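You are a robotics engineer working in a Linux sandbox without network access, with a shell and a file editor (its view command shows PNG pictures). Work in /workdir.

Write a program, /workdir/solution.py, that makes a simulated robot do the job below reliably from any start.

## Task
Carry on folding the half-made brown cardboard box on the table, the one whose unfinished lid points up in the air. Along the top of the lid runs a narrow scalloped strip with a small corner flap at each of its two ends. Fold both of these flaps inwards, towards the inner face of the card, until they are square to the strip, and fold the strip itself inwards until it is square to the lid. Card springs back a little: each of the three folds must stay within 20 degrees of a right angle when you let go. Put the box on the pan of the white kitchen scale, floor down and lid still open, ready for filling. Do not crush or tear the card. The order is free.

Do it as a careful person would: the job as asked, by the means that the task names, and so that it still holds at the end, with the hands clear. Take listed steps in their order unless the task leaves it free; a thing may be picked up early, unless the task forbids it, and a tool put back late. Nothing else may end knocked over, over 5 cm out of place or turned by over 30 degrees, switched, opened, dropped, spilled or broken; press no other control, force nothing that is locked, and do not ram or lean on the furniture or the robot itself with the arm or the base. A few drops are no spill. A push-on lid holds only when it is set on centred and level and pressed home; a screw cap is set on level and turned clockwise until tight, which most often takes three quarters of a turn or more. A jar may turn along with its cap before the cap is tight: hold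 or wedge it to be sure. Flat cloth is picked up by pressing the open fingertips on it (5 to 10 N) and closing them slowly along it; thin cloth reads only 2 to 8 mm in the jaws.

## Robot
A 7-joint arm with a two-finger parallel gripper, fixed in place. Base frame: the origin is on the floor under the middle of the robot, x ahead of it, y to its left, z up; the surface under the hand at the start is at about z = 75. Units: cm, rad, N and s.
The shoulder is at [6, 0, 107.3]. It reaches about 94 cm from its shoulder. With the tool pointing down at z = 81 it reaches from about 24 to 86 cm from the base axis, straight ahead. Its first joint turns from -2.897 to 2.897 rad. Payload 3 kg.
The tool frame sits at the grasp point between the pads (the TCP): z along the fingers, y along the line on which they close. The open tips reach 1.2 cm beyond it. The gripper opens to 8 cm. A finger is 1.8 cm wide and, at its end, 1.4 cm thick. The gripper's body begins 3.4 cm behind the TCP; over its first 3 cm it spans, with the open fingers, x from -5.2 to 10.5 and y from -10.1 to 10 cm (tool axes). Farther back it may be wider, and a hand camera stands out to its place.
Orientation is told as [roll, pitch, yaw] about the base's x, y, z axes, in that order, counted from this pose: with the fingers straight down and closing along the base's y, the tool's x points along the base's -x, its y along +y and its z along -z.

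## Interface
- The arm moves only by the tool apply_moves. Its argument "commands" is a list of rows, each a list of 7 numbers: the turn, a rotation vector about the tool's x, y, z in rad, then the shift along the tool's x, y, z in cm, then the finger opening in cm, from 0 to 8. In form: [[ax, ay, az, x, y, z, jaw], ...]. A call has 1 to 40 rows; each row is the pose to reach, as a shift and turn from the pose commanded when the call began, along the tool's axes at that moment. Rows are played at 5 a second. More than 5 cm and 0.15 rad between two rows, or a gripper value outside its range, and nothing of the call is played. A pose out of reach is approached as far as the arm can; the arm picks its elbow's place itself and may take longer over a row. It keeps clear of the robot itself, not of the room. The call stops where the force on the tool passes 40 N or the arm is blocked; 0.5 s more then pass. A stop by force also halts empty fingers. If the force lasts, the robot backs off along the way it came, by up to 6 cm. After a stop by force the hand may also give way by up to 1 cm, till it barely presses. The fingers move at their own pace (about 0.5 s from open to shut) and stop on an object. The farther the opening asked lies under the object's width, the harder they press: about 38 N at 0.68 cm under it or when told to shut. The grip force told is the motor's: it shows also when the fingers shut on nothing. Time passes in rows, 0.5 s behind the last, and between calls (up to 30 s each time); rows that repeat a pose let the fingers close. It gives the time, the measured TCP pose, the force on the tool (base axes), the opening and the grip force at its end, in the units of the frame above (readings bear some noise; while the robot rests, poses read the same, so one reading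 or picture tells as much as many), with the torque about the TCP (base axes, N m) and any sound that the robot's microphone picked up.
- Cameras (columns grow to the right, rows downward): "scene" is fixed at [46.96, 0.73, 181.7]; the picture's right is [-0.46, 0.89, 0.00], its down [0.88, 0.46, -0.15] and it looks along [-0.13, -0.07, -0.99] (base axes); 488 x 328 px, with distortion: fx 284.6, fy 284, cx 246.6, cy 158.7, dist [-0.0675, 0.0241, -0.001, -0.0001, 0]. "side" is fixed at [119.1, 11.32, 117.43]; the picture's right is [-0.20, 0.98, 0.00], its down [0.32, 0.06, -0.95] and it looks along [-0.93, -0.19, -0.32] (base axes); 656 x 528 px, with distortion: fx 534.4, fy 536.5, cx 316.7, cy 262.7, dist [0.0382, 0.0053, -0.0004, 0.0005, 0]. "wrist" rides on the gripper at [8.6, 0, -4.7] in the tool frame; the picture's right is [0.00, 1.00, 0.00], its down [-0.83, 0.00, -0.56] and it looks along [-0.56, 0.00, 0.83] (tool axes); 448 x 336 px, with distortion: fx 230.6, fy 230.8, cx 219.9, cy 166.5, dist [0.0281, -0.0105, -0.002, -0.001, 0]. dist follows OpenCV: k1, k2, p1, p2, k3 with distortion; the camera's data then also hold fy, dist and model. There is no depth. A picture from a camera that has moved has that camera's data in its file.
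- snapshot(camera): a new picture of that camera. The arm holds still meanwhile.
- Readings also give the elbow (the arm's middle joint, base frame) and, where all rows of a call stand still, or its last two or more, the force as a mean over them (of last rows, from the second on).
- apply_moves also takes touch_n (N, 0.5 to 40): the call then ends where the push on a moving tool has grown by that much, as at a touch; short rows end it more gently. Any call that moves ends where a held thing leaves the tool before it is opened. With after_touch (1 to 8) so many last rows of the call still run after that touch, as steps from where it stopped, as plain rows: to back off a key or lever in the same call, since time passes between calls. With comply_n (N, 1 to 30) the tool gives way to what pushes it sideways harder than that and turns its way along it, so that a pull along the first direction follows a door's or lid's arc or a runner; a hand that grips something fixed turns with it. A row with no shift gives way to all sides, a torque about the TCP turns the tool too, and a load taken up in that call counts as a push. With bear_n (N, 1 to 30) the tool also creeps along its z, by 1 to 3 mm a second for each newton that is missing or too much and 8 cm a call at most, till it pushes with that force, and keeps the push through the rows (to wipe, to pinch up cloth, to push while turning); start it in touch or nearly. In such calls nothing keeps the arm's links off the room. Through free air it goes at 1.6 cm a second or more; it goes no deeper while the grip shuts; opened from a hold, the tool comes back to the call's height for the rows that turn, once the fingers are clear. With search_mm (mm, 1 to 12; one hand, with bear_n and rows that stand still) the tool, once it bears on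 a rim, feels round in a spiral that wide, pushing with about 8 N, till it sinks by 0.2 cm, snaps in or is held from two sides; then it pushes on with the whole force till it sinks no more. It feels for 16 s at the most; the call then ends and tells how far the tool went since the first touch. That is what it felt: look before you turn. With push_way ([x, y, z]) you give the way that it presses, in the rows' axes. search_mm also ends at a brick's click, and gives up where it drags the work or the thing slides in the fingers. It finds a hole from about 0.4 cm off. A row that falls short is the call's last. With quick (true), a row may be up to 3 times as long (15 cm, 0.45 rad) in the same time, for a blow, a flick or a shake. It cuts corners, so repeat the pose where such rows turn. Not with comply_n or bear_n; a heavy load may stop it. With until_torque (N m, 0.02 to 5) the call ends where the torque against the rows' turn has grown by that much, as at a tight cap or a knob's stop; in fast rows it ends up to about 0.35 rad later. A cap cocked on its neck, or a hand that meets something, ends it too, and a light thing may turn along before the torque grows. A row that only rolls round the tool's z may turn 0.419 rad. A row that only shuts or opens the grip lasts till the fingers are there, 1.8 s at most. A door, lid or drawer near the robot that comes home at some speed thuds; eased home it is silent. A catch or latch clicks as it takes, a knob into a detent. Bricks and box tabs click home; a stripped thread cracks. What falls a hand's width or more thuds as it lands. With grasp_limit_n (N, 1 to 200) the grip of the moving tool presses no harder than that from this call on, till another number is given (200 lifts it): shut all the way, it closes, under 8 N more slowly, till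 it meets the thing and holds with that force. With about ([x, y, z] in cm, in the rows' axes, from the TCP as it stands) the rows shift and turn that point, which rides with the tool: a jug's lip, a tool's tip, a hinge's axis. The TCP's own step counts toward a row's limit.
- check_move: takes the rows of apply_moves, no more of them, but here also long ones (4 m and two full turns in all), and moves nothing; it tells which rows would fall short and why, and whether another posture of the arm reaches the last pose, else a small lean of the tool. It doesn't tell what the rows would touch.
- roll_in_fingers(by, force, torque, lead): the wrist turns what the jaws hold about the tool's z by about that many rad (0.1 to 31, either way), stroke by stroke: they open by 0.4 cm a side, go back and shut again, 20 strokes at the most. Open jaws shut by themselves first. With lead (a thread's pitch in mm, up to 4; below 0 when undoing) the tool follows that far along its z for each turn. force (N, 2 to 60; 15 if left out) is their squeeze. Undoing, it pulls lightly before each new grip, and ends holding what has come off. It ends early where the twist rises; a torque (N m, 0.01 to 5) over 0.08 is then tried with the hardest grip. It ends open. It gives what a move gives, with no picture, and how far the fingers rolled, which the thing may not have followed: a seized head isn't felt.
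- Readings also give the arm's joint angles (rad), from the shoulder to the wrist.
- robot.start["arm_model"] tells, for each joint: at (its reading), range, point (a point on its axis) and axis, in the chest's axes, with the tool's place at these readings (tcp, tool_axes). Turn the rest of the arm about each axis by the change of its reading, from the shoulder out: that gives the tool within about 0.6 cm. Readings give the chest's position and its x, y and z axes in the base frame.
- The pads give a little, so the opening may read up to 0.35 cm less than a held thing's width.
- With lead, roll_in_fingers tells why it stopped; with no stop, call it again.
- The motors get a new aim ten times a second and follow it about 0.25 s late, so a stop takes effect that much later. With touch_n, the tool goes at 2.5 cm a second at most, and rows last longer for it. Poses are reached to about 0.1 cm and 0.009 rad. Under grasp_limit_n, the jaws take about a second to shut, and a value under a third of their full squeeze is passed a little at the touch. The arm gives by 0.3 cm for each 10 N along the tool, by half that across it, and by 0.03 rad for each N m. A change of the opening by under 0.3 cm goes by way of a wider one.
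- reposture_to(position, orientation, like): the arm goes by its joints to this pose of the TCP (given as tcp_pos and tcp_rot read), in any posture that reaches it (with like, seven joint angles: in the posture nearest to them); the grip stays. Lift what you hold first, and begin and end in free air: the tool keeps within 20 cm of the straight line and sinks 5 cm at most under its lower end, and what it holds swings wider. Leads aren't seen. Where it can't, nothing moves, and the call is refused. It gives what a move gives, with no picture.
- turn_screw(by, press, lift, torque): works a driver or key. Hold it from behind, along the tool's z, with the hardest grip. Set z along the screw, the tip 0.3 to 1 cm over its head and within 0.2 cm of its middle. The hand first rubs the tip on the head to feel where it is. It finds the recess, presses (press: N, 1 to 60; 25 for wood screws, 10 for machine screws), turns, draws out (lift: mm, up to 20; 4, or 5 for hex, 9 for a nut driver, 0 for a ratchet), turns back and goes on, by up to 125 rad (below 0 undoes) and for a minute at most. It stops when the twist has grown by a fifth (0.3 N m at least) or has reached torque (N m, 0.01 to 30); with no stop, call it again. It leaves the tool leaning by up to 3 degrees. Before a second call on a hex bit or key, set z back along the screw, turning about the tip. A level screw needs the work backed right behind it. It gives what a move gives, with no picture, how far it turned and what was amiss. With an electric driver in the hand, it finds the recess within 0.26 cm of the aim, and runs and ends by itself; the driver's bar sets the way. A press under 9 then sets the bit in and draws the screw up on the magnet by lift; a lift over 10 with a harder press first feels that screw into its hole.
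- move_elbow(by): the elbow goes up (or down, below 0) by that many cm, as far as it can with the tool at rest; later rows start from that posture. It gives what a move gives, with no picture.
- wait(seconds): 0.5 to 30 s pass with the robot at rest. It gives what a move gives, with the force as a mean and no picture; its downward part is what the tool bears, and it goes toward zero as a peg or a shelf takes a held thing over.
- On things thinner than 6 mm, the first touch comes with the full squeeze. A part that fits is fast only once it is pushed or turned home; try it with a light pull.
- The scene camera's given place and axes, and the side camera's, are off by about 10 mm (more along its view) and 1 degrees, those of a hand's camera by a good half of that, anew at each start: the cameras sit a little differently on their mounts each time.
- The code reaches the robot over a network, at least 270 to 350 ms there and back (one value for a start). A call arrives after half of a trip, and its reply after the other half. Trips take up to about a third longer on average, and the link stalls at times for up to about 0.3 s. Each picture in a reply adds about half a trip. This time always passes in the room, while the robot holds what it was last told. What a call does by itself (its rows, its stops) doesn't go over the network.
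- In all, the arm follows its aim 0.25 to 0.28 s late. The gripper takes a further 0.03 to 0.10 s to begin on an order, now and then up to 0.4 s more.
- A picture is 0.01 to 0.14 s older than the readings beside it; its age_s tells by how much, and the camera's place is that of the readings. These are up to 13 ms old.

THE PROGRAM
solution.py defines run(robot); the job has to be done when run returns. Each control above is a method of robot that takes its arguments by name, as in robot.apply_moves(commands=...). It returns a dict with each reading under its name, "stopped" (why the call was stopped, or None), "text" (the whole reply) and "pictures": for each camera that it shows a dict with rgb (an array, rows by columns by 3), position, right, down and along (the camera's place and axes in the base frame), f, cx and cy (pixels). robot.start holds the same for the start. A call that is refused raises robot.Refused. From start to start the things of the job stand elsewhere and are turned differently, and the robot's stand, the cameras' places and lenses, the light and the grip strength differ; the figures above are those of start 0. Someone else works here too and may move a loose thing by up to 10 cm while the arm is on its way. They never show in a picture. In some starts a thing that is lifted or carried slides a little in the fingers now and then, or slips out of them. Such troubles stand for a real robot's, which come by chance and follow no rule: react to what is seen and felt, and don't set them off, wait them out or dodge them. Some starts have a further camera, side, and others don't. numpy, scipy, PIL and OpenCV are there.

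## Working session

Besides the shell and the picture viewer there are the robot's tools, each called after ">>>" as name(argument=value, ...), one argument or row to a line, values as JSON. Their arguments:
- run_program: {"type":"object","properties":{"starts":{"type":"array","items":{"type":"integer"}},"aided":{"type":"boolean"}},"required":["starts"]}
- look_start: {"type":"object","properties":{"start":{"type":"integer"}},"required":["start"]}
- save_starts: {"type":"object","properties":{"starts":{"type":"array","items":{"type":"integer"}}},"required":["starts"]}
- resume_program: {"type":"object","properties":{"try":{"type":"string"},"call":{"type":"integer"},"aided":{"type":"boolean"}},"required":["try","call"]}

Start 0 reads:
t: 0.0
tcp_pos: [48.13, 13.05, 116.89]
tcp_rot: [0.0, 0.0, 0.0]
wrist_force: [0.2, 0.3, 0.0]
wrist_torque: [0.01, -0.01, 0.01]
grip_width: 8.02
finger_force: 0.0
joint angles: [0.265, -0.375, 0.03, 2.211, 0.012, 1.306, 0.29]
elbow: [2.13, -0.69, 139.39]
chest position: [-0.01, -0.01, 107.3]
chest axes: [[1.0, 0.0, 0.0], [0.0, 1.0, 0.0], [0.0, 0.0, 1.0]]
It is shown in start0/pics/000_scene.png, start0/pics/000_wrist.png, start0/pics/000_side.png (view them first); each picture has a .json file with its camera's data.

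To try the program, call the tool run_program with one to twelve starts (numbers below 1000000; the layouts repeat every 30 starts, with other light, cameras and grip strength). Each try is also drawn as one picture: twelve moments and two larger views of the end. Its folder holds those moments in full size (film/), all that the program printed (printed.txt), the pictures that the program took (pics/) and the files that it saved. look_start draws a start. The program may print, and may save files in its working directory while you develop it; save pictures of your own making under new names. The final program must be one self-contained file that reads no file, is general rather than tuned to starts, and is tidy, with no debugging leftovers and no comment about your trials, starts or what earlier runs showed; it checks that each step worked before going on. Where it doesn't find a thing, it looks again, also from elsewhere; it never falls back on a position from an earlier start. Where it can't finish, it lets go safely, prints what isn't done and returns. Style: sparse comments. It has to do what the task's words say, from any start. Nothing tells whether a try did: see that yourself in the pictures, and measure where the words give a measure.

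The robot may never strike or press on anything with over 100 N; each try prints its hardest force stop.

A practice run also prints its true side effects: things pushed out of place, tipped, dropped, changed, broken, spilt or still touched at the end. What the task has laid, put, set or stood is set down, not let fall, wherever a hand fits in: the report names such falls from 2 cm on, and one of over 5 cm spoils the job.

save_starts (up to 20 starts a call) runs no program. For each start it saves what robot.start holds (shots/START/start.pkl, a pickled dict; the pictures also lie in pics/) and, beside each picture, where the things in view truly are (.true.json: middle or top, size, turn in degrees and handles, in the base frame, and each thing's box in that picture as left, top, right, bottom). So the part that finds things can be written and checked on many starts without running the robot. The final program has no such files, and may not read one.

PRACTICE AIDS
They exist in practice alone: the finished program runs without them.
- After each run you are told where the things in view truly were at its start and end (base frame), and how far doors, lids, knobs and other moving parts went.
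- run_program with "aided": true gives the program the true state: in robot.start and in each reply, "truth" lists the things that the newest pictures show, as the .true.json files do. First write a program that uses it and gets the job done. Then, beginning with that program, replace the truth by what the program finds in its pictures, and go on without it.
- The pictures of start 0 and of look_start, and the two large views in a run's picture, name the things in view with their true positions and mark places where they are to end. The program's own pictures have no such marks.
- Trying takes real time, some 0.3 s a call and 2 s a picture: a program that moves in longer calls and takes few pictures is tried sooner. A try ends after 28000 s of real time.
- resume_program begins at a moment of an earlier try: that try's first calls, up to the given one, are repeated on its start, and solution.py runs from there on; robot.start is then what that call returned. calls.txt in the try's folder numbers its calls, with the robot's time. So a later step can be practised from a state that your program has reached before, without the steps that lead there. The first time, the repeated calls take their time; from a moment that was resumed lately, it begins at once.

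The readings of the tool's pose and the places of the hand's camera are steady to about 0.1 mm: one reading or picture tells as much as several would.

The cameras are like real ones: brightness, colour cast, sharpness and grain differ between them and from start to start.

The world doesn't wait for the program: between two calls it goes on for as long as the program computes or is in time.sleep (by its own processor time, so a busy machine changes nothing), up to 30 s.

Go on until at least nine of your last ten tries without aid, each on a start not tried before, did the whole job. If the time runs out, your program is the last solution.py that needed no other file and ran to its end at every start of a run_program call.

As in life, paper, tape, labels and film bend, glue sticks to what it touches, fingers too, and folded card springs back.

```bash
cd /workdir; ls -laR . | head -50; cat start0/pics/*.json; nproc; free -g; python3 -c "import cv2, scipy, numpy; print(cv2.__version__, scipy.__version__, numpy.__version__)"; python3 --version; pip list 2>/dev/null
```

```text
.:
total 16
drwxr-xr-x  4 agent agent 4096 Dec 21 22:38 .
drwxr-xr-x 22 root  root  4096 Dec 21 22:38 ..
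drwxr-xr-x  2 agent agent 4096 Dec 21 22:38 pics
drwxr-xr-x  3 agent agent 4096 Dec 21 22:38 start0

./pics:
total 8
drwxr-xr-x 2 agent agent 4096 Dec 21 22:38 .
drwxr-xr-x 4 agent agent 4096 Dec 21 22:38 ..

./start0:
total 12
drwxr-xr-x 3 agent agent 4096 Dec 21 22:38 .
drwxr-xr-x 4 agent agent 4096 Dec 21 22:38 ..
drwxr-xr-x 2 agent agent 4096 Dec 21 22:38 pics

./start0/pics:
total 844
drwxr-xr-x 2 agent agent   4096 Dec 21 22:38 .
drwxr-xr-x 3 agent agent   4096 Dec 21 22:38 ..
-rw-r--r-- 1 agent agent    273 Jan  1  1970 000_scene.json
-rw-r--r-- 1 agent agent 232685 Jan  1  1970 000_scene.png
-rw-r--r-- 1 agent agent    272 Jan  1  1970 000_side.json
-rw-r--r-- 1 agent agent 398931 Jan  1  1970 000_side.png
-rw-r--r-- 1 agent agent    271 Jan  1  1970 000_wrist.json
-rw-r--r-- 1 agent agent 207652 Jan  1  1970 000_wrist.png
{"position": [46.96, 0.73, 181.7], "right": [-0.4621, 0.8868, 0.0], "down": [0.8768, 0.4569, -0.1499], "along": [-0.1329, -0.0693, -0.9887], "f": 284.6, "cx": 246.6, "cy": 158.7, "fy": 284.0, "dist": [-0.0675, 0.0241, -0.001, -0.0001, 0], "model": "radial", "age_s": 0.095}{"position": [119.1, 11.32, 117.43], "right": [-0.1969, 0.9804, 0.0], "down": [0.3185, 0.064, -0.9458], "along": [-0.9273, -0.1862, -0.3248], "f": 534.4, "cx": 316.7, "cy": 262.7, "fy": 536.5, "dist": [0.0382, 0.0053, -0.0004, 0.0005, 0], "model": "radial", "age_s": 0.11}{"position": [39.59, 12.97, 121.64], "right": [0.0004, 1.0, 0.0019], "down": [0.8267, -0.0014, 0.5627], "along": [0.5627, 0.0014, -0.8267], "f": 230.6, "cx": 219.9, "cy": 166.5, "fy": 230.8, "dist": [0.0281, -0.0105, -0.002, -0.001, 0], "model": "radial", "age_s": 0.018}2
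               total        used        free      shared  buff/cache   available
Mem:               3           0           3           0           0           3
Swap:              0           0           0
4.12.0 1.16.1 2.3.5
Python 3.13.15
```

View /workdir/start0/pics/000_scene.png

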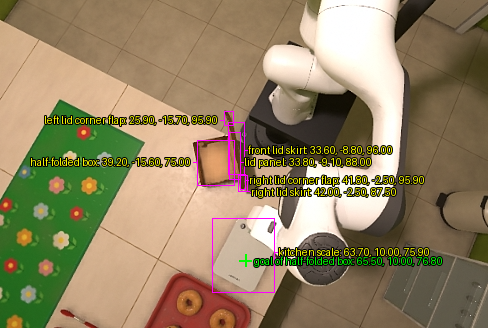

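View /workdir/start0/pics/000_wrist.png

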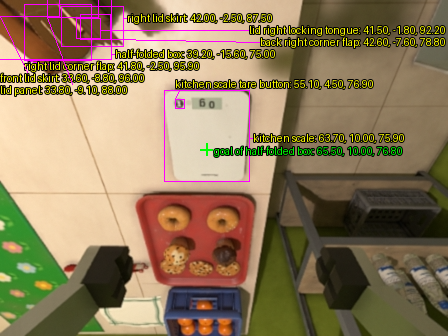

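View /workdir/start0/pics/000_side.png

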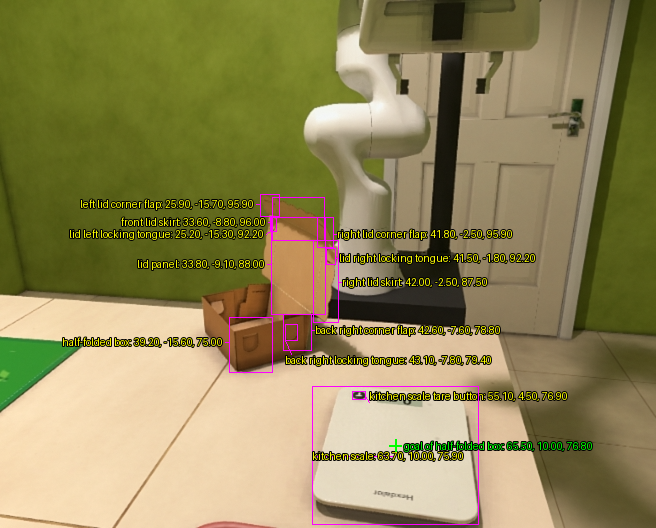

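>>> save_starts(
  starts=[0,1,2,3,4,5,6,7,8,9,10,11,12,13,14,15,16,17,18,19],
)

```text
shots/0: start.pkl, pics/000_scene.true.json, pics/000_wrist.true.json, pics/000_side.true.json
shots/1: start.pkl, pics/000_scene.true.json, pics/000_wrist.true.json, pics/000_side.true.json
shots/2: start.pkl, pics/000_scene.true.json, pics/000_wrist.true.json, pics/000_side.true.json
shots/3: start.pkl, pics/000_scene.true.json, pics/000_wrist.true.json, pics/000_side.true.json
shots/4: start.pkl, pics/000_scene.true.json, pics/000_wrist.true.json, pics/000_side.true.json
shots/5: start.pkl, pics/000_scene.true.json, pics/000_wrist.true.json, pics/000_side.true.json
shots/6: start.pkl, pics/000_scene.true.json, pics/000_wrist.true.json, pics/000_side.true.json
shots/7: start.pkl, pics/000_scene.true.json, pics/000_wrist.true.json, pics/000_side.true.json
shots/8: start.pkl, pics/000_scene.true.json, pics/000_wrist.true.json, pics/000_side.true.json
shots/9: start.pkl, pics/000_scene.true.json, pics/000_wrist.true.json, pics/000_side.true.json
shots/10: start.pkl, pics/000_scene.true.json, pics/000_wrist.true.json, pics/000_side.true.json
shots/11: start.pkl, pics/000_scene.true.json, pics/000_wrist.true.json, pics/000_side.true.json
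shots/12: start.pkl, pics/000_scene.true.json, pics/000_wrist.true.json, pics/000_side.true.json
shots/13: start.pkl, pics/000_scene.true.json, pics/000_wrist.true.json, pics/000_side.true.json
shots/14: start.pkl, pics/000_scene.true.json, pics/000_wrist.true.json, pics/000_side.true.json
shots/15: start.pkl, pics/000_scene.true.json, pics/000_wrist.true.json, pics/000_side.true.json
shots/16: start.pkl, pics/000_scene.true.json, pics/000_wrist.true.json, pics/000_side.true.json
shots/17: start.pkl, pics/000_scene.true.json, pics/000_wrist.true.json, pics/000_side.true.json
shots/18: start.pkl, pics/000_scene.true.json, pics/000_wrist.true.json, pics/000_side.true.json
shots/19: start.pkl, pics/000_scene.true.json, pics/000_wrist.true.json, pics/000_side.true.json
```

>>> save_starts(
  starts=[20,21,22,23,24,25,26,27,28,29],
)

```text
shots/20: start.pkl, pics/000_scene.true.json, pics/000_wrist.true.json, pics/000_side.true.json
shots/21: start.pkl, pics/000_scene.true.json, pics/000_wrist.true.json, pics/000_side.true.json
shots/22: start.pkl, pics/000_scene.true.json, pics/000_wrist.true.json, pics/000_side.true.json
shots/23: start.pkl, pics/000_scene.true.json, pics/000_wrist.true.json, pics/000_side.true.json
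shots/24: start.pkl, pics/000_scene.true.json, pics/000_wrist.true.json, pics/000_side.true.json
shots/25: start.pkl, pics/000_scene.true.json, pics/000_wrist.true.json, pics/000_side.true.json
shots/26: start.pkl, pics/000_scene.true.json, pics/000_wrist.true.json, pics/000_side.true.json
shots/27: start.pkl, pics/000_scene.true.json, pics/000_wrist.true.json, pics/000_side.true.json
shots/28: start.pkl, pics/000_scene.true.json, pics/000_wrist.true.json, pics/000_side.true.json
shots/29: start.pkl, pics/000_scene.true.json, pics/000_wrist.true.json, pics/000_side.true.json
```

```bash
cd /workdir; ls -R shots/0 shots/1; cat shots/0/pics/000_side.true.json; echo; python3 -c "
import pickle
d=pickle.load(open('shots/0/start.pkl','rb'))
for k,v in d.items():
    if k=='pictures':
        for c,p in v.items(): print(c,{a:(b if a!='rgb' else b.shape) for a,b in p.items()})
    else: print(k,v)
"
```

```text
shots/0:
pics
start.pkl

shots/0/pics:
000_scene.json
000_scene.png
000_scene.true.json
000_side.json
000_side.png
000_side.true.json
000_wrist.json
000_wrist.png
000_wrist.true.json

shots/1:
pics
start.pkl

shots/1/pics:
000_scene.json
000_scene.png
000_scene.true.json
000_side.json
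000_side.png
000_side.true.json
000_wrist.json
000_wrist.png
000_wrist.true.json
{"time_s": 0.0, "things": [{"name": "right lid corner flap", "centre": [41.8, -2.5, 95.9], "handles": [[43.0, -1.8, 95.9]], "moves": "turns", "axis": [-0.21, 0.26, -0.94], "pivot": [39.9, -3.6, 96.1], "now": 10.0, "shut_open": [90.0, 0.0], "box": [317, 217, 333, 247]}, {"name": "left lid corner flap", "centre": [25.9, -15.7, 95.9], "handles": [[25.0, -16.7, 95.9]], "moves": "turns", "axis": [0.21, -0.26, 0.94], "pivot": [27.3, -14.1, 96.1], "now": 10.0, "shut_open": [90.0, 0.0], "box": [260, 194, 279, 216]}, {"name": "front lid skirt", "centre": [33.6, -8.8, 96.0], "handles": [[33.9, -9.2, 97.3]], "moves": "turns", "axis": [0.77, 0.64, 0.0], "pivot": [33.1, -8.3, 94.0], "now": 30.0, "shut_open": [90.0, 0.0], "box": [272, 197, 324, 240]}, {"name": "half-folded box", "centre": [39.2, -15.6, 75.0], "size": [12.0, 16.0, 0.1], "yaw": -50.0, "tilt": 0, "foot_top_z": [75.0, 75.1], "box": [229, 317, 272, 372]}, {"name": "kitchen scale pan", "top": [65.5, 10.0, 76.8], "size": [14.6, 14.0], "yaw": -90.0}, {"name": "lid right locking tongue", "centre": [41.5, -1.8, 92.2], "moves": "turns", "axis": [-0.12, 0.14, 0.98], "pivot": [42.4, -1.0, 92.2], "now": -0.0, "shut_open": [11.0, 0.0], "box": [326, 248, 335, 264]}, {"name": "right lid skirt", "centre": [42.0, -2.5, 87.5], "handles": [[43.0, -1.6, 88.0]], "moves": "turns", "axis": [0.12, -0.14, -0.98], "pivot": [40.3, -3.8, 88.0], "now": -0.0, "shut_open": [90.0, 0.0], "box": [313, 240, 338, 322]}, {"name": "lid panel", "centre": [33.8, -9.1, 88.0], "handles": [[33.2, -8.4, 93.2]], "moves": "turns", "axis": [0.77, 0.64, 0.0], "pivot": [34.6, -10.0, 81.9], "now": -0.0, "shut_open": [90.0, 0.0], "box": [271, 217, 325, 314]}, {"name": "kitchen scale tare button",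 "centre": [55.1, 4.5, 76.9], "handles": [[55.1, 4.5, 77.1]], "moves": "slides", "axis": [0.0, 0.0, -1.0], "now": -0.0, "shut_open": [0.0, 0.2], "box": [352, 391, 365, 399]}, {"name": "back right locking tongue", "centre": [43.1, -7.8, 79.4], "moves": "turns", "axis": [-0.64, 0.77, 0.0], "pivot": [43.1, -7.8, 80.7], "now": -0.0, "shut_open": [25.0, 0.0], "box": [285, 324, 297, 340]}, {"name": "back right corner flap", "centre": [42.6, -7.6, 78.8], "handles": [[44.0, -9.5, 79.4]], "moves": "turns", "axis": [0.12, -0.14, -0.98], "pivot": [41.0, -5.5, 78.5], "now": 93.0, "shut_open": [90.0, 0.0], "box": [283, 314, 311, 350]}, {"name": "kitchen scale", "centre": [63.7, 10.0, 75.9], "size": [17.0, 22.0, 1.8], "yaw": -90.0, "tilt": 0, "foot_top_z": [75.0, 76.8], "box": [312, 386, 478, 524]}, {"name": "lid left locking tongue", "centre": [25.2, -15.3, 92.2], "moves": "turns", "axis": [0.12, -0.14, -0.98], "pivot": [24.3, -16.0, 92.2], "now": -0.0, "shut_open": [11.0, 0.0], "box": [270, 217, 276, 231]}]}
stopped None
text t: 0.0
tcp_pos: [48.13, 13.05, 116.89]
tcp_rot: [0.0, 0.0, 0.0]
wrist_force: [0.2, 0.3, 0.0]
wrist_torque: [0.01, -0.01, 0.01]
grip_width: 8.02
finger_force: 0.0
joint angles: [0.265, -0.375, 0.03, 2.211, 0.012, 1.306, 0.29]
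elbow: [2.13, -0.69, 139.39]
chest position: [-0.01, -0.01, 107.3]
chest axes: [[1.0, 0.0, 0.0], [0.0, 1.0, 0.0], [0.0, 0.0, 1.0]]
t 0.0
tcp_pos [48.13, 13.05, 116.89]
tcp_rot [0.0, 0.0, 0.0]
wrist_force [0.2, 0.3, 0.0]
wrist_torque [0.01, -0.01, 0.01]
grip_width 8.02
finger_force 0.0
joint angles [0.265, -0.375, 0.03, 2.211, 0.012, 1.306, 0.29]
elbow [2.13, -0.69, 139.39]
chest position [-0.01, -0.01, 107.3]
chest axes [[1.0, 0.0, 0.0], [0.0, 1.0, 0.0], [0.0, 0.0, 1.0]]
scene {'position': array([ 46.96,   0.73, 181.7 ]), 'right': array([-0.4621,  0.8868,  0.    ]), 'down': array([ 0.8768,  0.4569, -0.1499]), 'along': array([-0.1329, -0.0693, -0.9887]), 'f': 284.6, 'cx': 246.6, 'cy': 158.7, 'fy': 284.0, 'dist': array([-0.0675,  0.0241, -0.001 , -0.0001,  0.    ]), 'model': 'radial', 'age_s': 0.095, 'rgb': (328, 488, 3)}
wrist {'position': array([ 39.59,  12.97, 121.64]), 'right': array([4.0e-04, 1.0e+00, 1.9e-03]), 'down': array([ 0.8267, -0.0014,  0.5627]), 'along': array([ 0.5627,  0.0014, -0.8267]), 'f': 230.6, 'cx': 219.9, 'cy': 166.5, 'fy': 230.8, 'dist': array([ 0.0281, -0.0105, -0.002 , -0.001 ,  0.    ]), 'model': 'radial', 'age_s': 0.018, 'rgb': (336, 448, 3)}
side {'position': array([119.1 ,  11.32, 117.43]), 'right': array([-0.1969,  0.9804,  0.    ]), 'down': array([ 0.3185,  0.064 , -0.9458]), 'along': array([-0.9273, -0.1862, -0.3248]), 'f': 534.4, 'cx': 316.7, 'cy': 262.7, 'fy': 536.5, 'dist': array([ 0.0382,  0.0053, -0.0004,  0.0005,  0.    ]), 'model': 'radial', 'age_s': 0.11, 'rgb': (528, 656, 3)}
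arm_model {'at': [0.26477, -0.37559, 0.03037, 2.21203, 0.01169, 1.30498, 0.29007], 'range': [[-2.86234, 2.86234], [-1.72788, 1.72788], [-2.86234, 2.86234], [0.10472, 3.03687], [-2.86234, 2.86234], [-0.57596, 3.12414], [-3.64774, 2.07694]], 'point': [[6.0, 0.0, 0.0], [6.0, 0.0, 0.0], [-5.19, -3.03, 29.4], [2.15, -0.78, 32.42], [39.7, 10.53, 30.29], [39.7, 10.53, 30.29], [48.14, 13.04, 19.59]], 'axis': [[0.0, 0.0, 1.0], [-0.2617, 0.9651, 0.0], [-0.354, -0.096, 0.9303], [-0.2889, 0.9573, -0.0112], [0.9245, 0.276, -0.2628], [-0.286, 0.9582, 0.0], [-0.0002, 0.0, -1.0]], 'slides': [False, False, False, False, False, False, False], 'tcp': [48.13, 13.04, 9.59], 'tool_axes': [[-1.0, 0.0001, 0.0002], [0.0001, 1.0, 0.0], [-0.0002, 0.0, -1.0]]}
```

```bash
cd /workdir; cat > summ.py <<'E'
import json,glob,pickle,numpy as np
for s in range(30):
    d=pickle.load(open(f'shots/{s}/start.pkl','rb'))
    T={}
    for f in glob.glob(f'shots/{s}/pics/*.true.json'):
        for t in json.load(open(f))['things']: T[t['name']]=t
    b=T.get('half-folded box');sc=T.get('kitchen scale');p=T.get('kitchen scale pan')
    g=lambda n:T.get(n,{}).get('now')
    print(s,list(d['pictures']),'tcp',d['tcp_pos'],d['tcp_rot'],'\n   box',b['centre'],b['size'],b['yaw'],'scale',sc['centre'],sc['size'],sc['yaw'],'pan',p and p['top'],p and p['size'],'ang',g('lid panel'),g('front lid skirt'),g('left lid corner flap'),g('right lid corner flap'),g('right lid skirt'),g('left lid skirt'))
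names=set()
for f in glob.glob('shots/*/pics/*.true.json'):
    for t in json.load(open(f))['things']: names.add(t['name'])
print(sorted(names))
E
python3 summ.py
python3 -c "
from PIL import Image
im=Image.open('shots/0/pics/000_side.png').crop((180,170,380,390)).resize((1000,1100),Image.LANCZOS);im.save('/tmp/a.png')"
```

```text
0 ['scene', 'wrist', 'side'] tcp [48.13, 13.05, 116.89] [0.0, 0.0, 0.0] 
   box [39.2, -15.6, 75.0] [12.0, 16.0, 0.1] -50.0 scale [63.7, 10.0, 75.9] [17.0, 22.0, 1.8] -90.0 pan [65.5, 10.0, 76.8] [14.6, 14.0] ang -0.0 30.0 10.0 10.0 -0.0 None
1 ['scene', 'wrist', 'side'] tcp [29.99, 47.27, 113.25] [0.0, 0.0, 0.0] 
   box [50.6, 8.6, 75.0] [12.0, 16.0, 0.1] -91.0 scale [46.5, 53.5, 75.9] [17.0, 22.0, 1.8] -45.0 pan [47.7, 54.8, 76.8] [14.6, 14.0] ang -0.0 30.0 10.0 10.0 None -0.0Traceback (most recent call last):
  File "/workdir/summ.py", line 9, in <module>
    print(s,list(d['pictures']),'tcp',d['tcp_pos'],d['tcp_rot'],'\n   box',b['centre'],b['size'],b['yaw'],'scale',sc['centre'],sc['size'],sc['yaw'],'pan',p and p['top'],p and p['size'],'ang',g('lid panel'),g('front lid skirt'),g('left lid corner flap'),g('right lid corner flap'),g('right lid skirt'),g('left lid skirt'))
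                                                                                                                  ~~^^^^^^^^^^
TypeError: 'NoneType' object is not subscriptable
```

View /tmp/a.png

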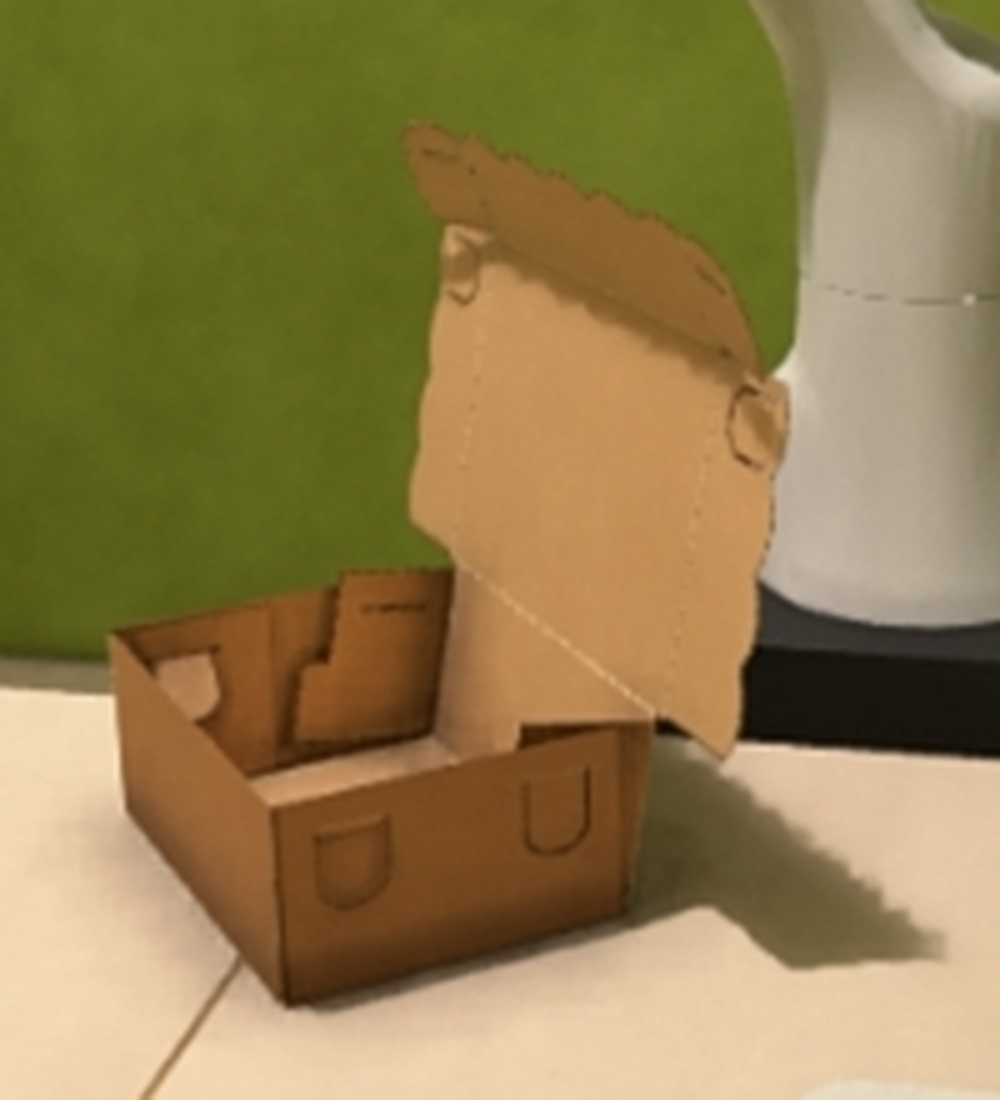

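```bash
cd /workdir; cat > summ.py <<'E'
import json,glob,pickle,numpy as np
for s in range(30):
    d=pickle.load(open(f'shots/{s}/start.pkl','rb'))
    T={}
    for f in glob.glob(f'shots/{s}/pics/*.true.json'):
        for t in json.load(open(f))['things']: T[t['name']]=t
    b=T.get('half-folded box',{});sc=T.get('kitchen scale',{});p=T.get('kitchen scale pan',{})
    g=lambda n:T.get(n,{}).get('now')
    print(s,len(d['pictures']),'tcp',d['tcp_pos'],d['tcp_rot'],'box',b.get('centre'),b.get('size'),b.get('yaw'),'scale',sc.get('centre'),sc.get('size'),sc.get('yaw'),'pan',p.get('top'),p.get('size'),'ang',g('lid panel'),g('front lid skirt'),g('left lid corner flap'),g('right lid corner flap'), d['chest position'], d['arm_model']['point'][0])
names=set()
for f in glob.glob('shots/*/pics/*.true.json'):
    for t in json.load(open(f))['things']: names.add(t['name'])
print(sorted(names))
E
python3 summ.py
python3 -c "
from PIL import Image,ImageDraw
for cam,sz in (('scene',(400,280)),('side',(400,300)),('wrist',(400,300))):
  W=Image.new('RGB',(sz[0]*5,sz[1]*6))
  for s in range(30):
    im=Image.open(f'shots/{s}/pics/000_{cam}.png').convert('RGB');o=im.size;im=im.resize(sz);ImageDraw.Draw(im).text((3,3),f'{s} {o}',fill=(255,0,255));W.paste(im,(s%5*sz[0],s//5*sz[1]))
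  W.save(f'/tmp/m_{cam}.png')
"
```

```text
0 3 tcp [48.13, 13.05, 116.89] [0.0, 0.0, 0.0] box [39.2, -15.6, 75.0] [12.0, 16.0, 0.1] -50.0 scale [63.7, 10.0, 75.9] [17.0, 22.0, 1.8] -90.0 pan [65.5, 10.0, 76.8] [14.6, 14.0] ang -0.0 30.0 10.0 10.0 [-0.01, -0.01, 107.3] [6.0, 0.0, 0.0]
1 3 tcp [29.99, 47.27, 113.25] [0.0, 0.0, 0.0] box [50.6, 8.6, 75.0] [12.0, 16.0, 0.1] -91.0 scale [46.5, 53.5, 75.9] [17.0, 22.0, 1.8] -45.0 pan [47.7, 54.8, 76.8] [14.6, 14.0] ang -0.0 30.0 10.0 10.0 [-0.0, 0.01, 107.3] [6.0, 0.0, 0.0]
2 3 tcp [51.62, -12.0, 118.44] [0.0, 0.0, 0.0] box [58.1, -25.8, 75.0] [12.0, 16.0, 0.1] 76.0 scale None None None pan [74.5, 15.0, 76.8] [14.6, 14.0] ang -0.0 30.0 10.0 10.0 [-0.0, 0.02, 107.3] [6.0, 0.0, 0.0]
3 3 tcp [55.89, -1.45, 121.18] [0.0, 0.0, 0.0] box [48.8, 21.6, 75.0] [12.0, 16.0, 0.1] -153.0 scale None None None pan [42.8, 49.9, 76.8] [14.6, 14.0] ang -0.0 30.0 10.0 10.0 [0.0, -0.0, 107.3] [6.0, 0.0, 0.0]
4 3 tcp [45.74, -2.48, 116.48] [0.0, 0.0, 0.0] box [56.5, 18.9, 75.0] [12.0, 16.0, 0.1] 96.0 scale None None None pan [38.5, 59.8, 76.8] [14.6, 14.0] ang -0.0 30.0 10.0 10.0 [-0.0, 0.02, 107.3] [6.0, 0.0, 0.0]
5 3 tcp [40.93, 15.93, 117.27] [0.0, 0.0, 0.0] box [35.7, 27.5, 75.0] [12.0, 16.0, 0.1] 139.0 scale None None None pan [41.9, 56.0, 76.8] [14.6, 14.0] ang -0.0 30.0 10.0 10.0 [-0.01, -0.0, 107.29] [6.0, 0.0, 0.0]
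6 3 tcp [47.68, 8.9, 116.52] [0.0, 0.0, 0.0] box [53.8, 53.5, 75.0] [12.0, 16.0, 0.1] 19.0 scale None None None pan [25.0, 74.7, 76.8] [14.6, 14.0] ang None 30.0 10.0 10.0 [0.01, 0.01, 107.31] [6.0, 0.0, 0.0]
7 3 tcp [41.03, 25.9, 120.69] [0.0, 0.0, 0.0] box [38.1, 25.5, 75.0] [12.0, 16.0, 0.1] 5.0 scale None None None pan [47.2, 54.3, 76.8] [14.6, 14.0] ang -0.0 30.0 10.0 10.0 [-0.0, 0.0, 107.29] [6.0, 0.0, 0.0]
8 3 tcp [17.0, 51.91, 110.52] [0.0, 0.0, 0.0] box [57.8, 37.9, 75.0] [12.0, 16.0, 0.1] 90.0 scale [15.0, 65.0, 75.9] [17.0, 22.0, 1.8] 0.0 pan [15.0, 66.8, 76.8] [14.6, 14.0] ang None 30.0 10.0 10.0 [-0.01, -0.0, 107.3] [6.0, 0.0, 0.0]
9 3 tcp [51.88, -2.66, 111.55] [0.0, 0.0, 0.0] box [43.3, 14.2, 75.0] [12.0, 16.0, 0.1] -116.0 scale None None None pan [41.5, 55.7, 76.8] [14.6, 14.0] ang -0.0 30.0 10.0 10.0 [0.0, 0.0, 107.32] [6.0, 0.0, 0.0]
10 3 tcp [40.52, 24.33, 120.72] [0.0, 0.0, 0.0] box [33.9, 25.5, 75.0] [12.0, 16.0, 0.1] 61.0 scale None None None pan [29.9, 51.1, 76.8] [14.6, 14.0] ang -0.0 30.0 10.0 10.0 [0.01, 0.01, 107.32] [6.0, 0.0, 0.0]
11 3 tcp [36.71, 16.91, 113.16] [0.0, 0.0, 0.0] box [54.8, 22.8, 75.0] [12.0, 16.0, 0.1] 127.0 scale None None None pan [43.3, 50.4, 76.8] [14.6, 14.0] ang -0.0 30.0 10.0 10.0 [0.0, 0.0, 107.29] [6.0, 0.0, 0.0]
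12 3 tcp [30.62, 46.87, 112.0] [0.0, 0.0, 0.0] box [54.6, 29.1, 75.0] [12.0, 16.0, 0.1] 110.0 scale [28.1, 49.4, 75.9] [17.0, 22.0, 1.8] -45.0 pan [29.4, 50.6, 76.8] [14.6, 14.0] ang None 30.0 10.0 10.0 [0.01, 0.0, 107.3] [6.0, 0.0, 0.0]
13 3 tcp [29.97, 38.14, 113.92] [0.0, 0.0, 0.0] box [47.0, 21.1, 75.0] [12.0, 16.0, 0.1] 17.0 scale [28.0, 49.2, 75.9] [17.0, 22.0, 1.8] -45.0 pan [29.3, 50.5, 76.8] [14.6, 14.0] ang -0.0 30.0 10.0 10.0 [-0.01, -0.0, 107.3] [6.0, 0.0, 0.0]
14 3 tcp [7.42, 47.09, 121.02] [0.0, 0.0, 0.0] box [28.2, 31.0, 75.0] [12.0, 16.0, 0.1] 128.0 scale None None None pan [40.3, 54.4, 76.8] [14.6, 14.0] ang None 30.0 10.0 10.0 [0.0, -0.0, 107.32] [6.0, 0.0, 0.0]
15 3 tcp [37.84, 25.01, 121.21] [0.0, 0.0, 0.0] box [47.4, 37.5, 75.0] [12.0, 16.0, 0.1] 52.0 scale None None None pan [40.1, 61.3, 76.8] [14.6, 14.0] ang -0.0 30.0 10.0 10.0 [0.0, 0.01, 107.32] [6.0, 0.0, 0.0]
16 3 tcp [32.52, 31.58, 117.03] [0.0, 0.0, 0.0] box [30.8, 28.6, 75.0] [12.0, 16.0, 0.1] -77.0 scale None None None pan [43.7, 63.5, 76.8] [14.6, 14.0] ang -0.0 30.0 10.0 10.0 [-0.01, -0.01, 107.32] [6.0, 0.0, 0.0]
17 3 tcp [44.37, -13.35, 110.73] [0.0, 0.0, 0.0] box [58.8, 15.7, 75.0] [12.0, 16.0, 0.1] 24.0 scale None None None pan [38.7, 45.8, 76.8] [14.6, 14.0] ang -0.0 30.0 10.0 10.0 [-0.01, 0.02, 107.29] [6.0, 0.0, 0.0]
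18 3 tcp [44.26, -6.86, 115.83] [0.0, 0.002, 0.0] box [58.7, 21.4, 75.0] [12.0, 16.0, 0.1] 37.0 scale None None None pan [41.6, 55.8, 76.8] [14.6, 14.0] ang -0.0 30.0 10.0 10.0 [-0.01, -0.01, 107.31] [6.0, 0.0, 0.0]
19 3 tcp [42.76, -25.15, 112.45] [0.0, 0.0, 0.0] box [36.2, -38.8, 75.0] [12.0, 16.0, 0.1] 10.0 scale None None None pan [67.4, 10.0, 76.8] [14.6, 14.0] ang -0.0 30.0 10.0 10.0 [-0.0, -0.01, 107.3] [6.0, 0.0, 0.0]
20 3 tcp [35.19, 18.81, 116.93] [0.0, 0.0, 0.0] box [57.7, 26.6, 75.0] [12.0, 16.0, 0.1] 30.0 scale None None None pan [41.8, 65.4, 76.8] [14.6, 14.0] ang -0.0 30.0 10.0 10.0 [-0.0, 0.02, 107.31] [6.0, 0.0, 0.0]
21 3 tcp [32.26, 37.67, 117.83] [0.0, 0.0, 0.0] box [40.6, 26.9, 75.0] [12.0, 16.0, 0.1] -76.0 scale None None None pan [37.5, 51.7, 76.8] [14.6, 14.0] ang -0.0 30.0 10.0 10.0 [-0.01, 0.02, 107.29] [6.0, 0.0, 0.0]
22 3 tcp [47.6, 16.25, 116.62] [0.0, 0.0, 0.0] box [46.0, 25.4, 75.0] [12.0, 16.0, 0.1] 107.0 scale None None None pan [34.5, 48.6, 76.8] [14.6, 14.0] ang -0.0 30.0 10.0 10.0 [-0.0, 0.01, 107.3] [6.0, 0.0, 0.0]
23 3 tcp [46.35, 7.8, 116.74] [0.0, 0.0, 0.0] box [63.1, 11.5, 75.0] [12.0, 16.0, 0.1] -64.0 scale None None None pan [44.5, 51.5, 76.8] [14.6, 14.0] ang -0.0 30.0 10.0 10.0 [-0.0, 0.01, 107.31] [6.0, 0.0, 0.0]
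24 3 tcp [20.62, 51.18, 114.23] [0.0, 0.0, 0.0] box [47.3, 11.4, 75.0] [12.0, 16.0, 0.1] -24.0 scale [36.4, 61.2, 75.9] [17.0, 22.0, 1.8] -45.0 pan [37.7, 62.5, 76.8] [14.6, 14.0] ang None 30.0 10.0 10.0 [0.0, 0.0, 107.31] [6.0, 0.0, 0.0]
25 3 tcp [32.47, 31.88, 113.82] [0.0, 0.0, 0.0] box [33.6, 37.3, 75.0] [12.0, 16.0, 0.1] -100.0 scale None None None pan [39.9, 67.3, 76.8] [14.6, 14.0] ang -0.0 30.0 10.0 10.0 [0.01, 0.01, 107.29] [6.0, 0.0, 0.0]
26 3 tcp [35.45, 35.67, 110.65] [0.0, 0.0, 0.0] box [64.6, 21.9, 75.0] [12.0, 16.0, 0.1] 127.0 scale [42.3, 56.4, 75.9] [17.0, 22.0, 1.8] -45.0 pan [43.6, 57.7, 76.8] [14.6, 14.0] ang None 30.0 10.0 10.0 [0.01, 0.0, 107.29] [6.0, 0.0, 0.0]
27 3 tcp [47.73, 8.18, 118.25] [0.0, 0.0, 0.0] box [46.1, 15.3, 75.0] [12.0, 16.0, 0.1] 156.0 scale None None None pan [32.1, 46.2, 76.8] [14.6, 14.0] ang -0.0 30.0 10.0 10.0 [0.0, 0.0, 107.32] [6.0, 0.0, 0.0]
28 3 tcp [37.5, 37.41, 121.19] [0.0, 0.0, 0.0] box [56.9, 12.9, 75.0] [12.0, 16.0, 0.1] 38.0 scale None None None pan [36.9, 51.1, 76.8] [14.6, 14.0] ang None 30.0 10.0 10.0 [0.0, -0.0, 107.3] [6.0, 0.0, 0.0]
29 3 tcp [43.63, 21.9, 120.91] [0.0, 0.0, 0.0] box [34.9, 38.1, 75.0] [12.0, 16.0, 0.1] 26.0 scale None None None pan [46.9, 60.3, 76.8] [14.6, 14.0] ang -0.0 30.0 10.0 10.0 [-0.01, 0.01, 107.3] [6.0, 0.0, 0.0]
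['back left corner flap', 'back left locking tongue', 'back right corner flap', 'back right locking tongue', 'back wall', 'doughnut', 'front left corner flap', 'front left locking tongue', 'front lid skirt', 'front right corner flap', 'front right locking tongue', 'front wall', 'half-folded box', 'kitchen scale', 'kitchen scale pan', 'kitchen scale tare button', 'left lid corner flap', 'left lid skirt', 'left wall', 'lid left locking tongue', 'lid panel', 'lid right locking tongue', 'right lid corner flap', 'right lid skirt', 'right wall']
```

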